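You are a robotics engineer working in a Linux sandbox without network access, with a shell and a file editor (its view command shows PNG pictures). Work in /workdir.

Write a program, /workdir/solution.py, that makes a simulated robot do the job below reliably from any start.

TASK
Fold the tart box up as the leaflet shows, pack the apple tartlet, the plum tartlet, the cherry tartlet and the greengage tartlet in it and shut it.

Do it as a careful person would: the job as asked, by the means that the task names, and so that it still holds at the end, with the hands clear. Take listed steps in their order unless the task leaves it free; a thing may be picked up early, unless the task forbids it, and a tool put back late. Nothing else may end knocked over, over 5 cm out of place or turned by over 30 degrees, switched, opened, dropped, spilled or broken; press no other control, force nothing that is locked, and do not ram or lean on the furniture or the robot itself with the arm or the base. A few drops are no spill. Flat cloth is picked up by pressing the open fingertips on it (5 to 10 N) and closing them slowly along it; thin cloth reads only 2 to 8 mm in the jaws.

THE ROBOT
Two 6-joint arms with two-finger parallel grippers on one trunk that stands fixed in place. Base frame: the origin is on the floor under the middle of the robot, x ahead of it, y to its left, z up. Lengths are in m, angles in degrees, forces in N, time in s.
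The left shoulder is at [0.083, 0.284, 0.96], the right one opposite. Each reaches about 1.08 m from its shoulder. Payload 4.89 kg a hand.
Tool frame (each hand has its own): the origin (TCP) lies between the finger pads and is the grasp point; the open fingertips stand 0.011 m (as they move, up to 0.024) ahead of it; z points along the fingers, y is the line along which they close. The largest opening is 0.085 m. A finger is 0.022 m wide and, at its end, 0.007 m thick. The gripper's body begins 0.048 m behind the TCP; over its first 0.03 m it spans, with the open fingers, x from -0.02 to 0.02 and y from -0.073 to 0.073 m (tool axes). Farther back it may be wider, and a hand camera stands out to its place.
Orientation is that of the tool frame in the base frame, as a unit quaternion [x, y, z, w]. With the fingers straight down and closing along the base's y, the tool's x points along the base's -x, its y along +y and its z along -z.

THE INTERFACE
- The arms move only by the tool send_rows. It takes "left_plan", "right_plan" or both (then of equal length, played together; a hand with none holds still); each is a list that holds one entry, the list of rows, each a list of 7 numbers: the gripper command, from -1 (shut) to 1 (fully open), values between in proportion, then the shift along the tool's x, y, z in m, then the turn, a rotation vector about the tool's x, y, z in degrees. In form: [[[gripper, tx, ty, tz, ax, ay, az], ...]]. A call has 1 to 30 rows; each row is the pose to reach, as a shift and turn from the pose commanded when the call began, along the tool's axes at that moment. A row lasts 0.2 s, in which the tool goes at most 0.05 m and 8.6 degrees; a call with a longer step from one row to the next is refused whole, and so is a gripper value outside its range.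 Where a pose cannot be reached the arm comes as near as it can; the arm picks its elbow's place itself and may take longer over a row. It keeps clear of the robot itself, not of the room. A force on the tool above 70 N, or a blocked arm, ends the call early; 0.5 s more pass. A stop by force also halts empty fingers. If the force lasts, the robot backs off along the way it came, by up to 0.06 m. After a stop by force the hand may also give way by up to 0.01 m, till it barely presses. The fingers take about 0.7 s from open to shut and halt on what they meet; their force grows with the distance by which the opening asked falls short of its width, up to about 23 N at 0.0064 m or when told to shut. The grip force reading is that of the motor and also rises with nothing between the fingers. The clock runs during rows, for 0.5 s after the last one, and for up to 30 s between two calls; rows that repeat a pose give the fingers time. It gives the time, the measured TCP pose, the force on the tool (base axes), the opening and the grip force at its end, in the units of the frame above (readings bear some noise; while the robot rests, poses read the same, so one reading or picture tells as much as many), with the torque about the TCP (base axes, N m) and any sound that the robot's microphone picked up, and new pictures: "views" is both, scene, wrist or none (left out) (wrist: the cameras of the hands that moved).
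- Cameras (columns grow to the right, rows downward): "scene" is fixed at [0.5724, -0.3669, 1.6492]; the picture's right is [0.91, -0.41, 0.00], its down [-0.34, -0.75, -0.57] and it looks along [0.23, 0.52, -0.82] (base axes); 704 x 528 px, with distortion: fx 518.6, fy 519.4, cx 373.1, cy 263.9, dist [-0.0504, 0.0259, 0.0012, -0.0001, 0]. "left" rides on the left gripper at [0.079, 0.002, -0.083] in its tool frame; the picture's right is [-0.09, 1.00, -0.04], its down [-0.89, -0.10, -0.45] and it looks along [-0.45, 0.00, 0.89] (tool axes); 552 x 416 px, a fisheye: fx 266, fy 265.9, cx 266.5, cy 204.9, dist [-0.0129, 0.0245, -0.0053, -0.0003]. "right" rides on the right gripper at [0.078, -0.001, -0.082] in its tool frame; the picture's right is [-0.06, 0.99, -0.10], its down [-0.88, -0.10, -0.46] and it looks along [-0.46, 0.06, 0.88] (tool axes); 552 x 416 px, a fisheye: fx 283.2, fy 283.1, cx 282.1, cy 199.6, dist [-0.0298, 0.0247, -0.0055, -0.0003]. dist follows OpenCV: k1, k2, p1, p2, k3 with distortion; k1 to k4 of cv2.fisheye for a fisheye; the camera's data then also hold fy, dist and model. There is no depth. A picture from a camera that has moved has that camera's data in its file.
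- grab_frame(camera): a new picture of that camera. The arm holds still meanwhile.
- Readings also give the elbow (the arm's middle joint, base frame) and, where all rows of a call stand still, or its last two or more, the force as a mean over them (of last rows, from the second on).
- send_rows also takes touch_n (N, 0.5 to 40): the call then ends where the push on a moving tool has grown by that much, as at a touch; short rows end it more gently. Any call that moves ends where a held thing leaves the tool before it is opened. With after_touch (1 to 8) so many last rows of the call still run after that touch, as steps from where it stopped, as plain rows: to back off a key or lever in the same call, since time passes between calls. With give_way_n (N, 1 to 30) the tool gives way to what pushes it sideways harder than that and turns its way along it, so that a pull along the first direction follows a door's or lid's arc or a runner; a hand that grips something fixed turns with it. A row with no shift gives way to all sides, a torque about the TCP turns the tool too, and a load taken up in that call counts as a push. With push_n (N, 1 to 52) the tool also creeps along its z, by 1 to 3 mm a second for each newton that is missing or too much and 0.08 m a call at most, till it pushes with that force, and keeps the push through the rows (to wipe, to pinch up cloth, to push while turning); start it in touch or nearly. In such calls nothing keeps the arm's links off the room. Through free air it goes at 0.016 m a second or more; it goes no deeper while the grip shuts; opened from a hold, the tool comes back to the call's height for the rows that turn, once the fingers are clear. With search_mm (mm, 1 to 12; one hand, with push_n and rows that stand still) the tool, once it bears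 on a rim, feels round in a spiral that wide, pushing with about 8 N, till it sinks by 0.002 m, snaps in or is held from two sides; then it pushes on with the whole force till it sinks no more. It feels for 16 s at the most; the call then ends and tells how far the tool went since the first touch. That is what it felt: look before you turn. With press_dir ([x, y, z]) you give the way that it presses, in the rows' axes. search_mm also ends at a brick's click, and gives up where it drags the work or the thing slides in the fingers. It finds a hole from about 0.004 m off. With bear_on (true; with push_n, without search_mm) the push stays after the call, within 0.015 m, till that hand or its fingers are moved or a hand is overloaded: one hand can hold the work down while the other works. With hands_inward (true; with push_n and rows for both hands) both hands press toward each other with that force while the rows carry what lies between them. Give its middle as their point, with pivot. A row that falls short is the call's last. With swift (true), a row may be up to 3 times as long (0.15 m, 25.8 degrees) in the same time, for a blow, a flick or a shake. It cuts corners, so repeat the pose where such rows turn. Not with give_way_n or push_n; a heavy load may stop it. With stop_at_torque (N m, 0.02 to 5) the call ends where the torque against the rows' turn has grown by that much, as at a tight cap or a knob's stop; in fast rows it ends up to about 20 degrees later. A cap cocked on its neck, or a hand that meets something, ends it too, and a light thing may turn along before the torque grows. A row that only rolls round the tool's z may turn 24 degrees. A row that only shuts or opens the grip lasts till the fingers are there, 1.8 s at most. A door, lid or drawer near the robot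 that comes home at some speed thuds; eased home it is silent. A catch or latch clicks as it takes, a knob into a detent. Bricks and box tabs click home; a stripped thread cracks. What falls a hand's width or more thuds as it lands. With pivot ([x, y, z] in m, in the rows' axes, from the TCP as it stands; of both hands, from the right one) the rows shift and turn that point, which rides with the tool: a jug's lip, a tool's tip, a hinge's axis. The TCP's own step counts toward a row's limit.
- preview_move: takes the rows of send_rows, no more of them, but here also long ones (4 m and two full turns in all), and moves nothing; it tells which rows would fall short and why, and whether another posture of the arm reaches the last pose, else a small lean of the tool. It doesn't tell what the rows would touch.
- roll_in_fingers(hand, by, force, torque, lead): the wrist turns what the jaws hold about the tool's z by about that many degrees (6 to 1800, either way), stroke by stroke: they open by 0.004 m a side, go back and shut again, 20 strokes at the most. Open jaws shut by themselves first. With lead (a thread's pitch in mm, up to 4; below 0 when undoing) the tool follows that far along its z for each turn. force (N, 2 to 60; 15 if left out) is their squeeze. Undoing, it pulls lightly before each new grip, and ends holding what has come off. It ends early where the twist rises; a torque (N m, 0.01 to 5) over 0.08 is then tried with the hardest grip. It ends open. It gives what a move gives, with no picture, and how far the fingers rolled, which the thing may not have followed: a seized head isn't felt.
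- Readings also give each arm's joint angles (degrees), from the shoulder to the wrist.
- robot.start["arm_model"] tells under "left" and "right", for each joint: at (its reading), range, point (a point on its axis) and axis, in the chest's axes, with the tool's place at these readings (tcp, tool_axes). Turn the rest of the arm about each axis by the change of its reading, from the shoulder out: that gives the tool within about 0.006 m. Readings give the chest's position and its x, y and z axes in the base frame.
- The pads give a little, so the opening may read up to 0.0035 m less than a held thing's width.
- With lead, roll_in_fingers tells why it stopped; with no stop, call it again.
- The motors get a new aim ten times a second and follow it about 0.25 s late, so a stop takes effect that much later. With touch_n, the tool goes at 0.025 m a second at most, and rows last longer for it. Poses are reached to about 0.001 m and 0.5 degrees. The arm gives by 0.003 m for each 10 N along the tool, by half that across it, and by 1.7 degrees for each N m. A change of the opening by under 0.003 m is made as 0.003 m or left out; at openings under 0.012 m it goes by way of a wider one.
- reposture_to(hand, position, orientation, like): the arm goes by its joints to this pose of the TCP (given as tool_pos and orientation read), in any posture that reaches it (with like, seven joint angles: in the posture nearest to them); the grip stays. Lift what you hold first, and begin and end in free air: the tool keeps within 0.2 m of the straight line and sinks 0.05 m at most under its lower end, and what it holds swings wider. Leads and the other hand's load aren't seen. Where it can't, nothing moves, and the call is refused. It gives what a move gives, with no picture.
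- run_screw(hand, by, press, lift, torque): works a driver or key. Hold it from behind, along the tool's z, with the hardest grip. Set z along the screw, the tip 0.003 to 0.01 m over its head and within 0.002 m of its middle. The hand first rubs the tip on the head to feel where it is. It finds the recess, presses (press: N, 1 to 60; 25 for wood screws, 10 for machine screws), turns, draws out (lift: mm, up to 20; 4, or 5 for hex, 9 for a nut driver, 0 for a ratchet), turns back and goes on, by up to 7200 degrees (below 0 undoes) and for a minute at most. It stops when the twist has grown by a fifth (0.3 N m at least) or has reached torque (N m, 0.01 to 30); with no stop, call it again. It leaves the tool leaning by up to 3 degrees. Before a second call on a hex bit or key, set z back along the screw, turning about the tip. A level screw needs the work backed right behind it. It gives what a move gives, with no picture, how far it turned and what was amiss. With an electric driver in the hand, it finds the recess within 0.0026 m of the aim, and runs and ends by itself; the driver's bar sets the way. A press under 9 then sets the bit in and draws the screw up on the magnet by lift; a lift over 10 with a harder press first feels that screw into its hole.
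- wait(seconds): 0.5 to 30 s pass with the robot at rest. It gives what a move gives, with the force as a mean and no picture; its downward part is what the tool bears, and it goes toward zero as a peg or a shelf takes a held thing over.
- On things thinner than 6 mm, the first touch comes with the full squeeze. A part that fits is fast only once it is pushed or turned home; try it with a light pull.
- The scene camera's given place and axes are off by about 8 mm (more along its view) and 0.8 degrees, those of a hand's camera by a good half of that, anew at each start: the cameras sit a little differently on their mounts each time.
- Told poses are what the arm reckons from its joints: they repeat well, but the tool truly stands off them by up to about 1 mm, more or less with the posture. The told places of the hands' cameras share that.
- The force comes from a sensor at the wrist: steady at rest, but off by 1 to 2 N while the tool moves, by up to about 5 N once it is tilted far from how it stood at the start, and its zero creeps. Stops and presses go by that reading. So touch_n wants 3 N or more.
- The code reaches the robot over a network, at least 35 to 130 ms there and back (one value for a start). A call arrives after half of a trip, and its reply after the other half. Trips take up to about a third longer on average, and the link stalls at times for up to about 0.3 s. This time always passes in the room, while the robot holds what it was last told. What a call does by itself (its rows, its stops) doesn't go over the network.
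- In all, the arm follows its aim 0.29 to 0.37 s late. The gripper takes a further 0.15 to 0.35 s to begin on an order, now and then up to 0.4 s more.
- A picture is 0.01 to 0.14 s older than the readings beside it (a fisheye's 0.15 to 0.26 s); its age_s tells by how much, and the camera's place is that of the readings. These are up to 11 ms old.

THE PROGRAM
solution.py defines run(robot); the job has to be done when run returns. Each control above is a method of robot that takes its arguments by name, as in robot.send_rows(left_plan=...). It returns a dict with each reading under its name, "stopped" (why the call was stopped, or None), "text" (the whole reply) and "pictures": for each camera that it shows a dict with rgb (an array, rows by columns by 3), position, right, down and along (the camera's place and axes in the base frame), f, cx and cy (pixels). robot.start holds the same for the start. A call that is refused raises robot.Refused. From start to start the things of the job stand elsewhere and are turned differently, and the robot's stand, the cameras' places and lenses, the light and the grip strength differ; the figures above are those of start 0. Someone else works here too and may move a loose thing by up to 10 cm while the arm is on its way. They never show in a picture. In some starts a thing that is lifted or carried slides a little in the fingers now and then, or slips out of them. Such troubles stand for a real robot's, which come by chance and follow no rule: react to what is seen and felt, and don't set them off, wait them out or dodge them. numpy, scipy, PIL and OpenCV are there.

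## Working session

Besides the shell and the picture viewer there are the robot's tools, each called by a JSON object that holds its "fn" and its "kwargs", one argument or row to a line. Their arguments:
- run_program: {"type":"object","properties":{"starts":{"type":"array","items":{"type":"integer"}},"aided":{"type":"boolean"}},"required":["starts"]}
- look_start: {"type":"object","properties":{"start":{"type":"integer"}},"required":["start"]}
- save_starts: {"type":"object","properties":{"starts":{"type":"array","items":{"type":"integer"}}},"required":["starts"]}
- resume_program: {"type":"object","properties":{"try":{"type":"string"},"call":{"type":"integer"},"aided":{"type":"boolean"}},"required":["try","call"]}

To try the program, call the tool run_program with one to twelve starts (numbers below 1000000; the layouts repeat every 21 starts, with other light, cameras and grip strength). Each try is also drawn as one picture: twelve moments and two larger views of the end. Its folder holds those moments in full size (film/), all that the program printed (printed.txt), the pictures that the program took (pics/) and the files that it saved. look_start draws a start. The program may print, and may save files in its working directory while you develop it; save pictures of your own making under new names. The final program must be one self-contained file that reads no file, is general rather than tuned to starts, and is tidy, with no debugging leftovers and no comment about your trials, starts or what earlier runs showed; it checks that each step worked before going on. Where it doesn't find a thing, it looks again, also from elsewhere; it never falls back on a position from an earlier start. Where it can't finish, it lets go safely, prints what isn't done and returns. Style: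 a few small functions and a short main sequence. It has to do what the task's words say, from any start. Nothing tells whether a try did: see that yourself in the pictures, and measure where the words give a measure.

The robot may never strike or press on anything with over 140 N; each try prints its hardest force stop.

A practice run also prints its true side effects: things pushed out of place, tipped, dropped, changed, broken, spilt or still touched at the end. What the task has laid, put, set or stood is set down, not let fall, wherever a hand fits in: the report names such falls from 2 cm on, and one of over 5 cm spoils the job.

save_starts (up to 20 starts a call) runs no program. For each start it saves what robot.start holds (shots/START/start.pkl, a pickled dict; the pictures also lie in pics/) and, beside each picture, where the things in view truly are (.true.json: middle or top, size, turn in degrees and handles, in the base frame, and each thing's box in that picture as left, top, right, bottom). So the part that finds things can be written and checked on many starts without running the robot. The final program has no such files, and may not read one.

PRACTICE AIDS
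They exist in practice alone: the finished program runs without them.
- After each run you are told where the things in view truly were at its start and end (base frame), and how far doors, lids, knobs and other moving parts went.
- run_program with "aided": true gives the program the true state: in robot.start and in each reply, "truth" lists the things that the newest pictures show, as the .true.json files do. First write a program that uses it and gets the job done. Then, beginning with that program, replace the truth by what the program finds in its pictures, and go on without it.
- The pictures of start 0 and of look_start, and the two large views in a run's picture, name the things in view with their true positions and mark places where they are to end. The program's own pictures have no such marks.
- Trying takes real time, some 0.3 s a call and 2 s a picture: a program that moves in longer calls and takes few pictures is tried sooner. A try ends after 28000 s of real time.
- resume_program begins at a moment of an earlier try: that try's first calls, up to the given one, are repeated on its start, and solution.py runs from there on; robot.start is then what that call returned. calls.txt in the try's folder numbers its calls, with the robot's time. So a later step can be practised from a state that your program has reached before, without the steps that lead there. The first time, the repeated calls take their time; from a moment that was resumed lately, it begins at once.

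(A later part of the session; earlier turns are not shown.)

```bash
cd /workdir && wc -l src/*.py && cat src/a_head.py src/b_hand.py
```

```text
   97 src/a_head.py
  156 src/b_hand.py
  171 src/c_view.py
  126 src/d_plan.py
  102 src/e_bench.py
  185 src/f_tray.py
  130 src/g_lid.py
  161 src/h_pack.py
   37 src/i_main.py
 1165 total
"""Folds a tart box from its flat blank, packs four tartlets in it and shuts it.

Lengths are in mm, angles in degrees and forces in N. The box's frame has its origin on the table
under the middle of the base, with y toward the lid. A hand's pose is six numbers: the place of
the fingertips, the bearing of the hand's camera, and the lean of the wrist toward x and y.
"""
import cv2
import numpy as np
from scipy.ndimage import distance_transform_edt, gaussian_filter, gaussian_filter1d, map_coordinates
from scipy.optimize import least_squares
from scipy.spatial.transform import Rotation

UP = np.array([0.0, 0.0, 1.0])
CARD = 3.0


class Trouble(Exception):
    """A step could not be done."""


# ---------------------------------------------------------------- geometry

def sin(degrees):
    return np.sin(np.radians(degrees))


def cos(degrees):
    return np.cos(np.radians(degrees))


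def heading(degrees):
    return np.array([cos(degrees), sin(degrees)])


def turn(vector):
    return Rotation.from_rotvec(vector, degrees=True).as_matrix()


class Frame:
    """An upright frame on the table."""

    def __init__(self, x, y, z, yaw):
        self.origin = np.array([x, y, z], float)
        self.yaw = (yaw + 180) % 360 - 180
        self.axes = turn(UP * yaw)

    def world(self, points):
        return np.asarray(points) @ self.axes.T + self.origin

    def local(self, points):
        return (np.asarray(points) - self.origin) @ self.axes

    def at(self, x, y, yaw=0):
        return Frame(*self.world([x, y, 0]), self.yaw + yaw)

    def pose(self, x, y, z, camera, lean_x=0, lean_y=0):
        lean = self.axes[:2, :2] @ [lean_x, lean_y]
        return np.r_[self.world([x, y, z]), camera + self.yaw, lean]


def shifted(pose, shift):
    return pose + np.r_[shift, 0, 0, 0]


def raised(pose, height):
    return shifted(pose, UP * height)


def trace(corners, z, spacing=5):
    """Points along an anticlockwise outline, with their outward normals."""
    points, normals = [], []
    for a, b in zip(np.array(corners[:-1], float), np.array(corners[1:], float)):
        length = np.linalg.norm(b - a)
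        count = int(length / spacing)
        for share in np.arange(1, count) / max(count, 1):
            points.append([*(a + (b - a) * share), z])
            normals.append([(b - a)[1] / length, (a - b)[0] / length, 0])
    return np.array([points, normals])


def mirrored(half):
    return [(-x, y) for x, y in half[::-1]] + half


FRONT_EDGE = [(27, -190.5), (27, -193.5), (60, -193.5), (60, -190.5), (73.5, -190.5), (76.5, -142)]
SIDE_EDGE = [(81.5, -140), (118, -140), (128.5, -121), (128.5, -81), (130, -81), (130, 81), (128.5, 81),
             (128.5, 121), (118, 140), (81.5, 140)]
LID_EDGE = [(75, 141), (91, 148), (100, 158), (109, 172), (117.5, 189), (117.5, 271), (75, 286), (70, 293),
            (58.5, 337)]
HALF = FRONT_EDGE + SIDE_EDGE + LID_EDGE
BLANK = trace(HALF[-1:] + mirrored(HALF), CARD)
FRONT = trace(mirrored(FRONT_EDGE), CARD)
LID = trace(LID_EDGE + mirrored(LID_EDGE)[:len(LID_EDGE)], CARD)
TRAY = trace(mirrored([(81, -87), (81, 80)]), 53)
WALLS = trace([(77.5, 79.5)] + mirrored([(77.5, -75.5), (77.5, 79.5)]), 53)
BOARD = trace([(80, 102)] + mirrored([(80, -102), (80, 102)]), 12)

# ---------------------------------------------------------------- moving

def finger_length(width):
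    """How far the fingertips stand ahead of the TCP at this opening."""
    return 24 - 55 * (1 - np.sqrt(1 - ((width / 2 - 6) / 56) ** 2))


def tool_axes(pose):
    return turn([-pose[5], pose[4], 0]) @ turn(UP * pose[3]) @ np.diag([1, -1, -1])


class Link:
    """The robot, with its newest readings and a count of the clicks that it has heard."""

    def __init__(self, robot):
        self.robot, self.reply, self.clicks = robot, robot.start, 0

    def call(self, control, **arguments):
        self.reply = {**self.reply, **getattr(self.robot, control)(**arguments)}
        self.clicks += self.reply["text"].count("click")
        return self.reply


class Hand:
    """One arm. It keeps track of the commanded pose, since rows count from there."""

    def __init__(self, link, side):
        self.link, self.side = link, side
        self.sign = 1 if side == "left" else -1
        self.shoulder = np.add(link.reply["arm_model"][side]["point"][0], link.reply["chest position"]) * 1000
        self.width = min(self.read("opening") * 1000, 85)
        self.mount, self.tare = np.zeros(6), np.zeros(3)
        self.tcp, self.axes = self.measured()

    def read(self, name):
        return np.array(self.link.reply[f"{self.side}_{name}"])

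    def measured(self):
        return self.read("tool_pos") * 1000, Rotation.from_quat(self.read("orientation")).as_matrix()

    @property
    def tip(self):
        """Where the fingertips are measured to be."""
        tcp, axes = self.measured()
        return tcp + axes[:, 2] * finger_length(self.width)

    @property
    def force(self):
        return self.read("wrist_force") - self.tare

    @property
    def pose(self):
        """The commanded pose."""
        wrist = -self.axes[:, 2]
        lean = np.degrees(wrist[:2] / np.sinc(np.arccos(min(wrist[2], 1)) / np.pi))
        x, y, _ = turn([lean[1], -lean[0], 0]) @ self.axes[:, 0]
        return np.r_[self.tcp - wrist * finger_length(self.width), np.degrees(np.arctan2(y, x)), lean]

    def posture(self, poses):
        """The bearing of the arm at these poses, and how much farther it could stretch."""
        lean = np.linalg.norm(poses[..., 4:], axis=-1, keepdims=True) + 1e-9
        wrist = np.concatenate([poses[..., 4:] / lean * sin(lean), cos(lean)], -1)
        x, y, z = np.moveaxis(poses[..., :3] + 266 * wrist - self.shoulder, -1, 0)
        radius = np.sqrt(np.maximum(x ** 2 + y ** 2 - 134 ** 2, 1))
        bearing = np.degrees(np.arctan2(y, x) + self.sign * np.arctan2(134, radius))
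        pitch = np.arctan2(wrist[..., 0] * cos(bearing) + wrist[..., 1] * sin(bearing), wrist[..., 2])
        return bearing, 808 - np.hypot(radius - 100 * np.cos(pitch), z + 100 * np.sin(pitch))

    def feasible(self, pose):
        """The pose within the wrist's range of turn, leaning toward the shoulder if it is too far off."""
        pose = pose.copy()
        for _ in range(90):
            bearing, slack = self.posture(pose)
            if slack > 0:
                break
            pose[4:] -= heading(bearing) / 2
        pose[3] = (pose[3] - bearing) % 360 + bearing
        return pose

    def play(self, track, options):
        """Sends one call's rows; returns why it stopped, if it did."""
        rows = []
        for pose in track:
            axes = tool_axes(pose)
            tcp = pose[:3] - axes[:, 2] * finger_length(self.width)
            spin = Rotation.from_matrix(self.axes.T @ axes).as_rotvec(degrees=True)
            rows.append([float(v) for v in (self.width / 42.5 - 1, *((tcp - self.tcp) @ self.axes / 1000), *spin)])
        reply = self.link.call("send_rows", **{f"{self.side}_plan": [rows]}, **options)
        fell_short = reply["stopped"] or "short by" in reply["text"]
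        self.tcp, self.axes = self.measured() if fell_short else (tcp, axes)
        return reply["stopped"] or ""

    def move(self, *poses, width=None, step=45, dwell=0, **options):
        """Goes through the poses in straight lines; returns False if a touch ended that early."""
        poses = poses or [self.pose]
        self.width = self.width if width is None else width
        track = [self.feasible(self.pose)]
        for pose in map(self.feasible, poses):
            change = pose - track[-1]
            rows = max(np.linalg.norm(change[:3]) / step, np.linalg.norm(change[3:]) / 7, 1)
            track += list(np.linspace(track[-1], pose, int(np.ceil(rows - 1e-6)) + 1)[1:])
        track = track[1:] + track[-1:] * dwell
        while track:
            done, stopped = 30, self.play(track[:30], options)
            if "as much as was asked" in stopped:
                return False
            if "left the tool" in stopped:
                done = np.argmin([np.linalg.norm(pose[:3] - self.tip) for pose in track[:30]]) + 1
            elif stopped:
                raise Trouble(f"the {self.side} hand was {stopped}")
            track = track[done:]
        return True

    def hover(self, *poses, **options):
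        """Moves to a place in free air, settles and zeroes its reckoning of pose and force there."""
        self.move(*poses, dwell=3, **options)
        self.tcp, self.axes = self.measured()
        self.tare = self.read("wrist_force")

    def look(self, *poses, width=0):
        self.hover(*poses, width=width, views="wrist")
        return View(self)

    def viewpoint(self, target, distance):
        """The pose, turned as the target pose is, from which the camera sees that at this distance."""
        pose = target.copy()
        for _ in range(45):
            pose[:3] = target[:3] - tool_axes(pose) @ [79 - 0.17 * distance, 0, distance - 107]
            bearing, slack = self.posture(pose)
            if slack > 5:
                break
            pose[4:] -= heading(bearing)
        return pose

    def wait(self, seconds):
        self.link.call("wait", seconds=seconds)

    def press(self, direction, force):
        """Feeds along the direction until it pushes with this force; returns whether it does."""
        for _ in range(7):
            lacking = force + self.force @ direction
            if abs(lacking) < 2:
                return True
            self.move(shifted(self.pose, direction * np.clip(lacking / 2.5, -5, 5)), dwell=2)
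        return False

    def pin(self, spot):
        """Holds the card down at this spot with shut fingers."""
        spot = raised(spot, np.abs(tool_axes(spot)[2, :2]) @ [11, 7])
        self.move(raised(spot, 8), width=0, step=20)
        self.move(raised(spot, -2), step=5)
        inward = np.r_[-0.2 * heading(self.posture(spot)[0]), -0.98]  # the arm gives outward under load
        self.move(dwell=8, push_n=44, bear_on=True, press_dir=[float(v) for v in inward @ self.axes])
        self.tcp, self.axes = self.measured()
```

```bash
cd /workdir && cat src/c_view.py src/d_plan.py
```

```text
# ---------------------------------------------------------------- seeing

class View:
    """The newest picture from a hand's fisheye camera."""

    def __init__(self, hand):
        self.hand, self.picture = hand, hand.link.reply["pictures"][hand.side]
        self.tip, self.tool, self.width = hand.tip, hand.measured()[1], hand.width

    def camera(self):
        """The camera's place and axes, with the error of its mount taken out."""
        axes = np.array([self.picture[name] for name in ("right", "down", "along")]).T
        place = np.array(self.picture["position"]) * 1000 + axes @ self.hand.mount[:3]
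        return place, axes @ turn(self.hand.mount[3:])

    def rays(self, points):
        place, axes = self.camera()
        return (points - place) @ axes

    def behind_fingers(self, points):
        eye = (self.camera()[0] - self.tip) @ self.tool
        rays = (points - self.tip) @ self.tool - eye
        crossing = eye + rays * (eye[0] - 13) / np.maximum(-rays[..., :1], 1)
        aside = np.abs(crossing[..., 1]) - self.width / 2
        return (crossing[..., 2] < 4) & (aside > -2) & (aside < 10 - 0.58 * crossing[..., 2])

    def colours(self, points):
        """The colours seen at these points; NaN where they are out of sight."""
        picture = self.picture
        x, y, z = np.moveaxis(self.rays(points), -1, 0)
        radius = np.hypot(x, y) + 1e-9
        angle = np.arctan2(radius, z)
        scale = angle * np.polyval([*picture["dist"][::-1], 1], angle ** 2) / radius
        scale[(angle > 1.1) | self.behind_fingers(points)] = 1e6
        pixel = [picture["cy"] + picture["fy"] * y * scale, picture["cx"] + picture["f"] * x * scale]
        planes = np.moveaxis(picture["rgb"], -1, 0).astype(np.float32)
        return np.stack([map_coordinates(p, pixel, order=1, cval=np.nan) for p in planes], -1)


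def grid(x_range, y_range, z, step):
    x, y = np.meshgrid(np.arange(*x_range, step), np.arange(*y_range, step), indexing="ij")
    return np.stack([x, y, np.full(x.shape, z)], -1).astype(float)


def brightness(colours):
    return np.log(colours.mean(-1) + 8)


def slopes(image, blur):
    """The picture's gradient, with strong edges counting no more than clear ones."""
    slope = np.nan_to_num([gaussian_filter(image, blur, order) for order in ((1, 0), (0, 1))]) * blur
    return np.moveaxis(slope / np.sqrt((slope ** 2).sum(0) + 0.1 ** 2), 0, -1)


def search(views, outline, table_z, yaws, within):
    """Where, within a part of the table, a light shape with this outline fits best: score and frame."""
    step = 4
    cells = grid((300, 1300), (-650, 900), table_z + outline[0, 0, 2], step)
    field = sum(slopes(brightness(view.colours(cells)), 1.5) for view in views).astype(np.float32)
    field[~within(cells)] = 0
    size = int(np.linalg.norm(outline[0, :, :2], axis=1).max() / step) + 1
    best = (-np.inf, None)
    for yaw in yaws:
        points, normals = outline[:, :, :2] @ turn(UP * yaw)[:2, :2].T
        kernel = np.zeros((2 * size + 1, 2 * size + 1, 2), np.float32)
        np.add.at(kernel, tuple(np.round(points / step).astype(int).T + size), -normals)
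        score = sum(cv2.filter2D(field[..., k], -1, kernel[..., k], borderType=cv2.BORDER_CONSTANT)
                    for k in (0, 1))
        if score.max() > best[0]:
            best = (score.max(), Frame(*cells.reshape(-1, 3)[score.argmax(), :2], table_z, yaw))
    return best


def edges(view, frame, outline, span):
    """For each point of the outline, the nearest step from light to dark, and whether it is clear."""
    offsets = np.arange(-span - 3, span + 3.1, 0.25)
    lines = frame.world(outline[0][:, None] + offsets[:, None] * outline[1][:, None])
    grey = (view.colours(lines).mean(-1) + 8) ** 1.5
    fall = np.nan_to_num(-gaussian_filter1d(grey, 4, axis=1, order=1))[:, 12:-12]
    rows, at = np.arange(len(fall)), fall.argmax(1) + 12
    clear = (grey[rows, at - 12] > 1.5 * grey[rows, at + 12]) & (np.abs(offsets[at]) < span)
    return lines[rows, at], clear


def fit(views, frame, outline, spans=(14, 5, 3), calibrate=False):
    """Fits the outline to the pictures; returns its frame and the share of it that was seen.

    With calibrate, the errors of the cameras' mounts are fitted too."""
    hands = list(dict.fromkeys(view.hand for view in views)) if calibrate else []

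    def misses(values):
        trial = Frame(*values[:2], frame.origin[2], values[2])
        for hand, mount in zip(hands, values[4:].reshape(-1, 6)):
            hand.mount = mount
        found = []
        for view, (rays, clear) in zip(views, sightings):
            place, axes = view.camera()
            place, rays = trial.local(place), rays @ axes.T @ trial.axes
            hits = place + rays * ((outline[0, :, 2] - place[2]) / rays[:, 2])[:, None]
            found.append((((hits - outline[0]) * outline[1]).sum(1) - values[3])[clear])
        return np.concatenate(found + [values[3:4], values[4:] * np.tile([0.2] * 3 + [2.0] * 3, len(hands))])

    for span in spans:
        sightings = [edges(view, frame, outline, span) for view in views]
        sightings = [(view.rays(points), clear) for view, (points, clear) in zip(views, sightings)]
        start = np.concatenate([frame.origin[:2], [frame.yaw, 0]] + [hand.mount for hand in hands])
        values = least_squares(misses, start, loss="cauchy", f_scale=span / 4).x
        share = ((np.abs(misses(values)) < 2).sum() - len(values) + 3) / (outline.shape[1] * len(views))
        frame = Frame(*values[:2], frame.origin[2], values[2])
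    return frame, share


def typical_colour(view, frame, outline, offset):
    """The median colour this far outside an outline."""
    colours = view.colours(frame.world(outline[0] + offset * outline[1]))
    return np.ma.median(np.ma.masked_invalid(colours), axis=0).filled(np.nan)


def beside(blank, cells, gap):
    return (np.abs(blank.local(cells)[..., :2] - [0, 72]) > [130 + gap, 265 + gap]).any(-1)


def find_board(views, box, within):
    _, board = search(views, BOARD, box.origin[2], range(0, 180, 5), within)
    return fit(views, board, BOARD, spans=(12, 8))[0]


def find_table_edge(views, blank):
    """A frame on the table's near edge: the straight step in colour that all pictures agree on."""
    best = (-np.inf, None)
    for yaw in np.arange(-14, 14.1, 0.5):
        frame = Frame(0, 150, blank.origin[2], yaw)
        cells = frame.world(grid((450, 800), (-450, 450), 0, 3))
        score = 1
        for view in views:
            step = gaussian_filter1d(np.log(view.colours(cells) + 8), 1.5, axis=0, order=1)
            seen = np.isfinite(step) & beside(blank, cells, 12)[..., None]
            step = np.where(seen, step - 0.75 * step.mean(-1, keepdims=True), 0)
            step /= np.sqrt((step ** 2).sum(-1, keepdims=True) + 0.03 ** 2)
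            score = score * np.linalg.norm(step.sum(1) / (seen.sum(1) + 40), axis=-1)
        if score.max() > best[0]:
            best = (score.max(), frame.at(450 + 3 * score.argmax(), 0))
    return best[1]


class Room:
    """The free room on the table, between its edge, the board and what stands at the back."""

    def __init__(self, views, edge, blank, board):
        self.edge = edge
        self.cells = grid((200, 1300), (-600, 800), blank.origin[2], 5)
        depth = self.edge.local(self.cells)[..., 0]
        taken = (depth > 500) | (self.cells[..., 1] > 790)
        for view in views:
            table, card = (brightness(typical_colour(view, blank, BLANK, offset)) for offset in (20, -10))
            light = gaussian_filter(brightness(view.colours(self.cells)), 1) > 0.55 * table + 0.45 * card
            taken |= light & (depth > 330) & beside(blank, self.cells, 12)
        taken |= (np.abs(board.local(self.cells)[..., :2]) < BOARD[0, :, :2].max(0) + 5).all(-1)
        self.clearances = 5 * (distance_transform_edt(~taken) - distance_transform_edt(taken))

    def clearance(self, spots):
        """How far these spots, given as x + iy, are from the nearest thing."""
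        spots = (spots - complex(*self.cells[0, 0, :2])) / 5
        return map_coordinates(self.clearances, [spots.real, spots.imag], order=0, mode="nearest")

    def depth(self, spots):
        """How far these spots lie inside the table's edge."""
        return ((spots - complex(*self.edge.origin[:2])) / complex(*heading(self.edge.yaw))).real


# ---------------------------------------------------------------- planning where the blank is to lie
# Here a place is a pair of complex numbers: the box's origin, and its turn as a unit number.

CENTRE = 60j
GYRATION = 170
RIM = BLANK[0, ::5, :2] @ [1, 1j]
# Edges that both fingers can push on: middle, inward direction, opening.
PUSH_EDGES = [(side * 130 + y * 1j, -side, 85) for side in (1, -1) for y in (-68, -35, 0, 35, 68)]
PUSH_EDGES += [(117.5 + 230j, -1, 56), (-117.5 + 230j, 1, 56), (-193.5j, 1j, 85), (337j, -1j, 85)]


def place_of(frame):
    return np.array([complex(*frame.origin[:2])]), np.array([complex(*heading(frame.yaw))])


def slack(hand, table_z, places, spot, z, lean):
    """The arm's spare reach at a pose that is given in the box's frame."""
    spots, leans = places[0] + places[1] * spot, places[1] * lean
    level = np.zeros(spots.shape)
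    return hand.posture(np.stack([spots.real, spots.imag, level + table_z + z, level, leans.real, leans.imag], -1))[1]


def folding_margins(bench, places):
    """By how much these places meet each need of folding the tray."""
    room, z, (origins, turns) = bench.room, bench.box.origin[2], places
    skew = np.angle(turns / complex(*heading(room.edge.yaw)), deg=True)
    elbow_room = np.array([-200j, 75 - 195j, -75 - 195j, 115 - 125j, 155 + 35j])
    return np.array([3 * (9 - np.abs(skew)),
                     room.depth(origins) - 60,
                     room.clearance(origins[:, None] + turns[:, None] * elbow_room).min(1) - 25,
                     slack(bench.left, z, places, 120 + 35j, 40, 12),
                     slack(bench.right, z, places, 106 - 121j, 14, -5 - 12j),
                     slack(bench.right, z, places, -79j, 80, 0)])


def shortfall(margins):
    return (np.maximum(20 - margins, 0) + 3 * np.maximum(5 - margins, 0)).sum(0)


def tray_places(bench):
    """Places nearby, square to the table's edge."""
    edge = bench.room.edge
    y = edge.local(bench.box.origin)[1]
    origins = edge.world(grid((60, 200), (y - 200, y + 120), 0, 5))[..., :2].reshape(-1, 2) @ [1, 1j]
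    return origins, np.full(len(origins), complex(*heading(edge.yaw)))


def tray_clearance(bench, places):
    return bench.room.clearance(places[0][:, None] + places[1][:, None] * (TRAY[0, :, :2] @ [1, 1j])).min(1)


def best_place(bench, places, margins):
    best = (shortfall(np.array(margins)) + np.abs(places[0] - place_of(bench.box)[0]) / 20).argmin()
    return Frame(places[0][best].real, places[0][best].imag, bench.box.origin[2], bench.room.edge.yaw)


def packing_place(bench):
    """Where both hands reach the lid, and the right hand reaches into the tray."""
    places, z = tray_places(bench), bench.box.origin[2]
    clearance = tray_clearance(bench, places)
    return best_place(bench, places, [(bench.room.depth(places[0]) - 40) / 4, clearance / 4, 2 * (clearance - 20),
                                      slack(bench.left, z, places, 104 + 255j, 35, 12),
                                      slack(bench.right, z, places, 178j, 5, -25j),
                                      slack(bench.right, z, places, 10 + 15j, 80, 0)])


def resting_place(bench):
    """Where the box stands well inside the table's edge."""
    places = tray_places(bench)
    return best_place(bench, places, [bench.room.depth(places[0]) - 100, tray_clearance(bench, places) - 20])


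def random_pushes(random, count):
    """Pushes under which the blank stays on both fingers, with its motion in its own frame."""
    middle, inward, width = np.array(PUSH_EDGES)[random.integers(len(PUSH_EDGES), size=count)].T
    force = inward * np.exp(1j * np.radians(random.uniform(-15, 15, count)))
    arm = middle + 1j * inward * (width.real / 2 - 12) * random.uniform(-1, 1, count) - CENTRE
    curvature = (np.conj(arm) * force).imag / GYRATION ** 2
    length = random.uniform(0.15, 1, count) ** 2 * np.minimum(330, 1.3 / np.abs(curvature))
    turns = np.exp(1j * (curvature * length)[:, None] * np.linspace(0, 1, 11))
    origins = CENTRE + (turns - 1) * (force / (1j * curvature))[:, None] - turns * CENTRE
    return middle, inward, width.real, origins, turns


def push_risks(bench, middle, inward, origins, turns):
    """How badly each push crowds other things, the table's edge or the arm's reach."""
    room = bench.room
    crowding = 15 - room.clearance(origins[..., None] + turns[..., None] * RIM).min(-1)
    tipping = 45 - room.depth(origins + turns * CENTRE)
    risks = [series.max(1) - np.maximum(series[:, 0], 0) for series in (crowding, tipping)]
    behind = middle[:, None] - inward[:, None] * np.r_[24, [11] * 10]
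    for aside in (-50j, 50j):
        finger = origins + turns * (behind + aside * inward[:, None])
        depth = room.depth(finger)
        onto_table = (np.diff(depth) > 0) & (depth[:, :-1] < 5) & (depth[:, 1:] > -28)
        risks += [28 - room.clearance(finger).min(1), 100 * onto_table.any(1)]
    lean = 15 * inward * ((turns[:, 5] * inward).real < 0)
    risks.append(3 - slack(bench.left, bench.box.origin[2], (origins, turns), behind, 40, lean[:, None]).min(1))
    return np.maximum(risks, 0).sum(0)


def plan_push(bench):
    """The first push of a short series that brings the blank to where both hands can fold it."""
    random = np.random.default_rng(0)
    places, spent, firsts, best = place_of(bench.box), np.zeros(1), None, (np.inf, None)
    for _ in range(8):
        parents = random.integers(len(spent), size=12000)
        middle, inward, width, origins, turns = random_pushes(random, len(parents))
        origins, turns = places[0][parents, None] + places[1][parents, None] * origins, places[1][parents, None] * turns
        if firsts is None:
            firsts, first = list(zip(middle, inward, width, origins, turns)), np.arange(len(parents))
        else:
            first = first[parents]
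        places = np.array([origins[:, -1], turns[:, -1]])
        spent = spent[parents] + 12 + 8 * push_risks(bench, middle, inward, origins, turns)
        cost = spent + shortfall(folding_margins(bench, places))
        best = min(best, (cost.min(), first[cost.argmin()]))
        order = np.argsort(cost)
        cells = np.round(places[:, order] * [[1 / 30], [6]]).T.copy().view(float)
        keep = order[np.sort(np.unique(cells, axis=0, return_index=True)[1])[:50]]
        places, spent, first = places[:, keep], spent[keep], first[keep]
        if spent.min() + 12 >= best[0]:
            break
    return firsts[best[1]]
```

```bash
cd /workdir && cat src/e_bench.py src/f_tray.py
```

```text
# ---------------------------------------------------------------- finding and placing the blank

ASIDE = np.array([480, -560, 1080, 180, 0, 0.0])


class Bench:
    """The two hands, and what is known of the things on the table."""

    def __init__(self, robot):
        self.link = Link(robot)
        self.left, self.right = Hand(self.link, "left"), Hand(self.link, "right")
        self.box = self.board = self.room = None

    def locate(self, hand, outline, target, distance):
        """Finds the box anew by a part of its outline, from farther off if need be."""
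        for farther in (0, 60, 120):
            view = hand.look(hand.viewpoint(target, distance + farther))
            box, share = fit([view], self.box, outline)
            if share < 0.7:
                _, guess = search([view], outline, self.box.origin[2], self.box.yaw + np.arange(-90, 91, 3),
                                  lambda cells: ~beside(self.box, cells, 200))
                box, share = max((box, share), fit([view], guess, outline), key=lambda found: found[1])
            if share > 0.45:
                self.box = box
                return view
        raise Trouble("the box cannot be made out")


def survey(bench):
    """Finds the blank, the table's height, the board and the free room."""
    left, right = bench.left, bench.right
    for height in (1050, 1150):
        views = [hand.look(np.array([x, y, height, 180, lean, 0.0]))
                 for hand, x, y in ((left, 700, 330), (right, 760, -240)) for lean in (8, -20)]
        _, blank = max((search(views, BLANK, z, range(0, 360, 4), lambda cells: cells[..., 1] > -400)
                        for z in range(700, 781, 20)), key=lambda found: found[0])
        blank, share = fit(views[1:2], blank, BLANK, spans=(20, 10))
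        if share > 0.3:
            break
    else:
        raise Trouble("no blank is to be seen")
    right.move(ASIDE)
    left.hover(blank.pose(0, 20, 40, 180 - blank.yaw))
    if left.move(raised(left.pose, -75), touch_n=4) or not left.press(-UP, 5):
        raise Trouble("the table is not where it seemed to be")
    blank.origin[2] = left.tip[2] - CARD
    bench.box, _ = fit(views, blank, BLANK, calibrate=True)
    bench.board = find_board(views[2:], bench.box,
                             lambda cells: beside(bench.box, cells, 15) & (cells[..., 1] < blank.origin[1] - 100))
    bench.room = Room(views, find_table_edge(views[::2], bench.box), bench.box, bench.board)


def push(bench, middle, inward, width, origins, turns):
    """Pushes the blank by an edge, with both fingers, through these places."""
    hand = bench.left
    overhanging = bench.room.depth(origins + turns * middle).max() < -60
    level = bench.box.origin[2] - 10 * overhanging
    toward_robot = (turns[len(turns) // 2] * inward).real < 0
    lean = 15 * toward_robot

    def behind(index, gap, height):
        way = turns[index] * inward
        spot = origins[index] + turns[index] * middle - way * (11 * cos(lean) + gap)
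        return np.array([spot.real, spot.imag, level + 11 * sin(lean) + height,
                         np.angle(way if toward_robot else -way, deg=True), lean * way.real, lean * way.imag])

    hand.hover(behind(0, 13, 100), behind(0, 13, 25), width=width)
    if hand.move(behind(0, 13, 0.5), touch_n=7):
        if hand.move(*(behind(index, 0, 0.5) for index in range(len(turns))), touch_n=15):
            hand.move(behind(-1, 5, 3))
    hand.move(raised(hand.pose, 80))


def hold_blank(bench, view):
    """Calibrates the cameras on the blank and pins it; returns whether it was still in its place."""
    left, right, box = bench.left, bench.right, bench.box
    views = [view, left.look(left.viewpoint(box.pose(0, 200, 0, 90), 260)),
             right.look(right.viewpoint(box.pose(0, -100, 0, 270, 0, -12), 260)),
             right.look(right.viewpoint(box.pose(0, -45, 0, 180, 0, -30), 230))]
    box, _ = fit(views, box, BLANK, calibrate=True)
    right.hover(box.pose(0, -45, 50, 180, 0, -30))
    right.pin(box.pose(0, -45, CARD, 180, 0, -30))
    bench.box = box
    bench.locate(left, BLANK[:, BLANK[0, :, 1] > 0], box.pose(0, 150, 0, 90), 260)
    return np.linalg.norm(bench.box.origin - box.origin) < 12


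def lay_out(bench):
    """Pushes the blank to where both hands can work on it, and holds it down there."""
    for pushes in range(16):
        view = bench.locate(bench.left, BLANK, bench.box.pose(0, 70, 0, 180 - bench.box.yaw), 380)
        if folding_margins(bench, place_of(bench.box)).min() < -1.5 * pushes:
            *contact, origins, turns = plan_push(bench)
            push(bench, *contact, origins, turns)
            bench.box = Frame(origins[-1].real, origins[-1].imag, bench.box.origin[2], np.angle(turns[-1], deg=True))
        elif hold_blank(bench, view):
            return
        else:
            bench.right.hover(raised(bench.right.pose, 100), ASIDE)
    raise Trouble("the blank could not be brought within reach of both hands")


# ---------------------------------------------------------------- folding the tray
# A hinge is a frame on a crease, with x pointing along the flat panel.

GIVE = 3  # of pad and card together, pressed edge-on


def pry_up(hand, hinge, length, camera, angle, force):
    """Raises a flat panel by its edge, with the back of the shut fingers; returns the hinge as felt."""
    outward, start = hinge.axes[:, 0], hinge.pose(length + 12, 0, 0, camera)
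    for attempt in range(4):
        hand.hover(raised(start, 70), raised(start, 5), width=0)
        hand.move(raised(start, -2.5 - attempt), dwell=2)
        NOTE("down", hand, hinge)
        if hand.force[2] < 1.5:  # the panel overhangs the table
            hand.move(raised(start, -0.5))
        hand.move(shifted(hand.pose, -10 * outward), step=4, dwell=2)
        pressed = hand.press(-outward, force + 2 * attempt)
        NOTE("edge", hand, hinge)
        crease = hinge.local(hand.tip)[0] - 7 - length
        radius = hinge.local(hand.pose[:3])[0] - 7 - crease
        arc = []
        for a in range(0, angle + 1, 5):
            lean = min(12, a / 2)
            x, z = radius * heading(a) + 7 * heading(-lean)
            arc.append(hinge.pose(crease + x, 0, z, camera, lean))
        hand.move(*arc, dwell=5)
        NOTE("lifted", hand, hinge)
        lifted = pressed and np.linalg.norm(hand.force) > 3
        hand.move(shifted(hand.pose, 30 * outward + 10 * UP))
        if lifted:
            return hinge.at(crease + GIVE, 0)
        start = shifted(start, 4 * outward)
    raise Trouble("a panel slips off the fingers")


def fold_over(hand, hinge, length, camera, angle):
    """Folds a raised panel well past the upright, since it springs back."""
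    def behind(a):
        if a <= 90:
            x = length * cos(a) + 1.5 * sin(a) - np.interp(a, [40, 70], [4, 0])
            z = max(length * sin(a) - np.interp(a, [60, 90], [14, 8]), 2)
        else:
            x, z = (length - 8) * heading(a) + 1.5 * heading(a - 90)
        return hinge.pose(x + 7, 0, z + CARD / 2, camera, 10)

    start = shifted(behind(15), 12 * hinge.axes[:, 0])
    hand.hover(raised(start, 40), start)
    hand.move(*map(behind, np.linspace(15, angle, angle // 8)), step=8, dwell=2)
    hand.wait(5 if angle < 160 else 10)
    NOTE("over", hand, hinge)
    folded = np.linalg.norm(hand.force) > 1
    hand.move(*map(behind, np.linspace(angle, angle * 0.55, 5)), raised(behind(angle * 0.55), 50))
    if not folded:
        raise Trouble("a panel was not folded over")


def fold_panel(hand, hinge, length, camera, angle, aside=0):
    """Pries a panel up in line with the hand that holds the card, and folds it over clear of that hand."""
    hinge = pry_up(hand, hinge, length, camera, 55, 17)
    fold_over(hand, hinge.at(0, aside), length, camera, angle)


def fold_sides(bench):
    for side in (1, -1):
        fold_panel(bench.left, bench.box.at(side * 79, -10, 90 - side * 90), 51, side * 90, 140, side * 45)


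def fold_ear(hand, box, side, end, lean):
    def behind(a):
        gap = 11 * abs(sin(a)) + 9 * abs(cos(a)) + CARD / 2
        return box.pose(side * (81 - 42 * sin(a) + gap * cos(a)), end * (80.7 + 42 * cos(a) + gap * sin(a)), 14,
                        end * 90, 0, end * lean)

    hand.hover(raised(behind(-24), 70), behind(-24), width=0)
    hand.move(*map(behind, np.linspace(-10, 148, 14)), dwell=2)
    hand.wait(5)
    hand.move(*map(behind, np.linspace(148, 65, 5)), raised(behind(65), 70))


def ear_is_folded(view, box, side, end):
    """Whether the ear's cut edge shows as a dark line across the light card."""
    light = brightness(view.colours(box.world(grid((52, 76), (66, 98), 47, 0.5) * [side, end, 1])))
    dips = np.nan_to_num(gaussian_filter1d(light, 6, axis=1) - gaussian_filter1d(light, 1, axis=1)).max(1)
    NOTE("ear dip", side, dips.mean())
    return dips.mean() > 0.06


def fold_ear_pair(hand, box, end, lean):
    sides = (1, -1)
    for _ in range(3):
        for side in sides:
            fold_ear(hand, box, side, end, lean)
        view = hand.look(hand.viewpoint(box.pose(0, end * 84, 47, end * 90, 0, end * lean), 170))
        sides = [side for side in sides if not ear_is_folded(view, box, side, end)]
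        if not sides:
            return
    raise Trouble("an ear does not stay folded")


def fold_ears(bench):
    """Folds the back ears with the left hand, changes the hold, and folds the front ears with the right."""
    left, right = bench.left, bench.right
    bench.locate(left, LID, bench.box.pose(0, 230, 0, 90), 240)
    fold_ear_pair(left, bench.box, 1, 5)
    left.move(bench.box.pose(0, 150, 130, 90, 0, 22))
    right.hover(raised(right.pose, 100), bench.box.pose(0, -150, 110, 180, 0, -20))
    bench.locate(left, LID, bench.box.pose(0, 230, 0, 90), 260)
    left.hover(bench.box.pose(0, 42, 90, 90, 0, 22))
    left.pin(bench.box.pose(0, 42, CARD, 90, 0, 22))
    fold_ear_pair(right, bench.box, -1, 12)


def raise_front(bench):
    """Pries up the inner wall as a handle, and draws the front wall upright by it."""
    hand = bench.right
    bench.locate(hand, FRONT, bench.box.pose(0, -165, 0, 180, 0, -10), 200)
    box = bench.box
    for _ in range(3):
        pry_up(hand, box.at(0, -142, -90), 48.5, 270, 70, 12)
        hand.hover(box.pose(0, -162, 70, 180), width=70)
        hand.move(box.pose(0, -162, 6, 180))
        hand.move(*(box.pose(0, y, z, 180) for y, z in ((-150, 6), (-135, 16), (-122, 22))), step=4)
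        hand.move(box.pose(0, -142, 22, 180), width=0, step=4, dwell=3)
        if hand.read("opening") > 0.001:
            break
        hand.move(raised(hand.pose, 60))
    else:
        raise Trouble("the inner wall could not be gripped")
    hand.move(*(box.pose(0, -84 - 51 * cos(a) - 7 * cos(45 + a / 2), 20 + 51 * sin(a) + 7 * sin(45 + a / 2), 180)
                for a in range(0, 96, 5)), dwell=10)
    hand.move(width=60, dwell=2)
    hand.move(box.pose(0, -110, 125, 180))


def edge_at(box, y, z, lean, x=0):
    """The pose that puts the leading edge of the shut fingertips, leaning along y, at this place."""
    return box.pose(x, y + np.sign(lean) * 7 * cos(lean), z - 7 * abs(sin(lean)), 180, 0, lean)


def tuck_inner_wall(bench):
    """The right hand tips the inner wall in; the left rolls it down while the right backs the front wall."""
    left, right, box = bench.left, bench.right, bench.box
    right.hover(edge_at(box, -150, 120, -15, 45), edge_at(box, -140, 72, -15, 45), width=0)
    right.move(*(edge_at(box, y, z, -15, 45) for y, z in ((-134, 72), (-100, 83), (-63, 75), (-56, 67), (-55, 62))),
               step=10, dwell=2)
    NOTE("tipped", right, box)
    left.hover(raised(left.pose, 80), edge_at(box, -20, 90, 42))
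    left.move(edge_at(box, -48, 80, 42))
    left.move(edge_at(box, -48, 62, 42), step=6)
    NOTE("taken", left, box)
    right.hover(shifted(right.pose, box.axes @ [0, -20, 30]), edge_at(box, -125, 75, -42), edge_at(box, -115, 42, -42))
    right.move(edge_at(box, -85.5, 42, -42), step=8)
    for y, z in ((-50, 50), (-53, 40), (-59, 28), (-68, 19), (-76, 14), (-80, 12), (-84, 10)):
        left.move(edge_at(box, y, z, 42), step=4, dwell=1)
        NOTE("roll", left, box)
    left.press(-UP, 20)


def press_tabs_home(bench):
    """Presses on the wall's top while the left hand keeps the tabs over their slots."""
    left, right, box = bench.left, bench.right, bench.box
    right.move(edge_at(box, -100, 45, -42), step=5)
    right.hover(edge_at(box, -100, 80, -30, -48), box.pose(-48, -84, 80, 180, 0, -4))
    for _ in range(3):
        bench.box = box = box.at(0, box.local(left.tip)[1] + 73)
        NOTE("pinned", left, box)
        right.move(box.pose(-48, -82, 58, 180, 0, -4), dwell=2)
        for force in (20, 40, 56):
            right.press(-UP, force)
            NOTE("latch", right, box)
        right.wait(3)
        right.move(box.pose(-48, -84, 80, 180, 0, -4), step=12)
        if bench.link.clicks >= 2:
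            break
        left.move(shifted(left.pose, -3 * box.axes[:, 1]), dwell=2)
    else:
        raise Trouble("the tabs do not click home")
    left.move(raised(left.pose, 12))
    left.hover(edge_at(box, -30, 30, 42), edge_at(box, -20, 110, 42))


def roll_inner_wall(bench):
    tuck_inner_wall(bench)
    press_tabs_home(bench)
```

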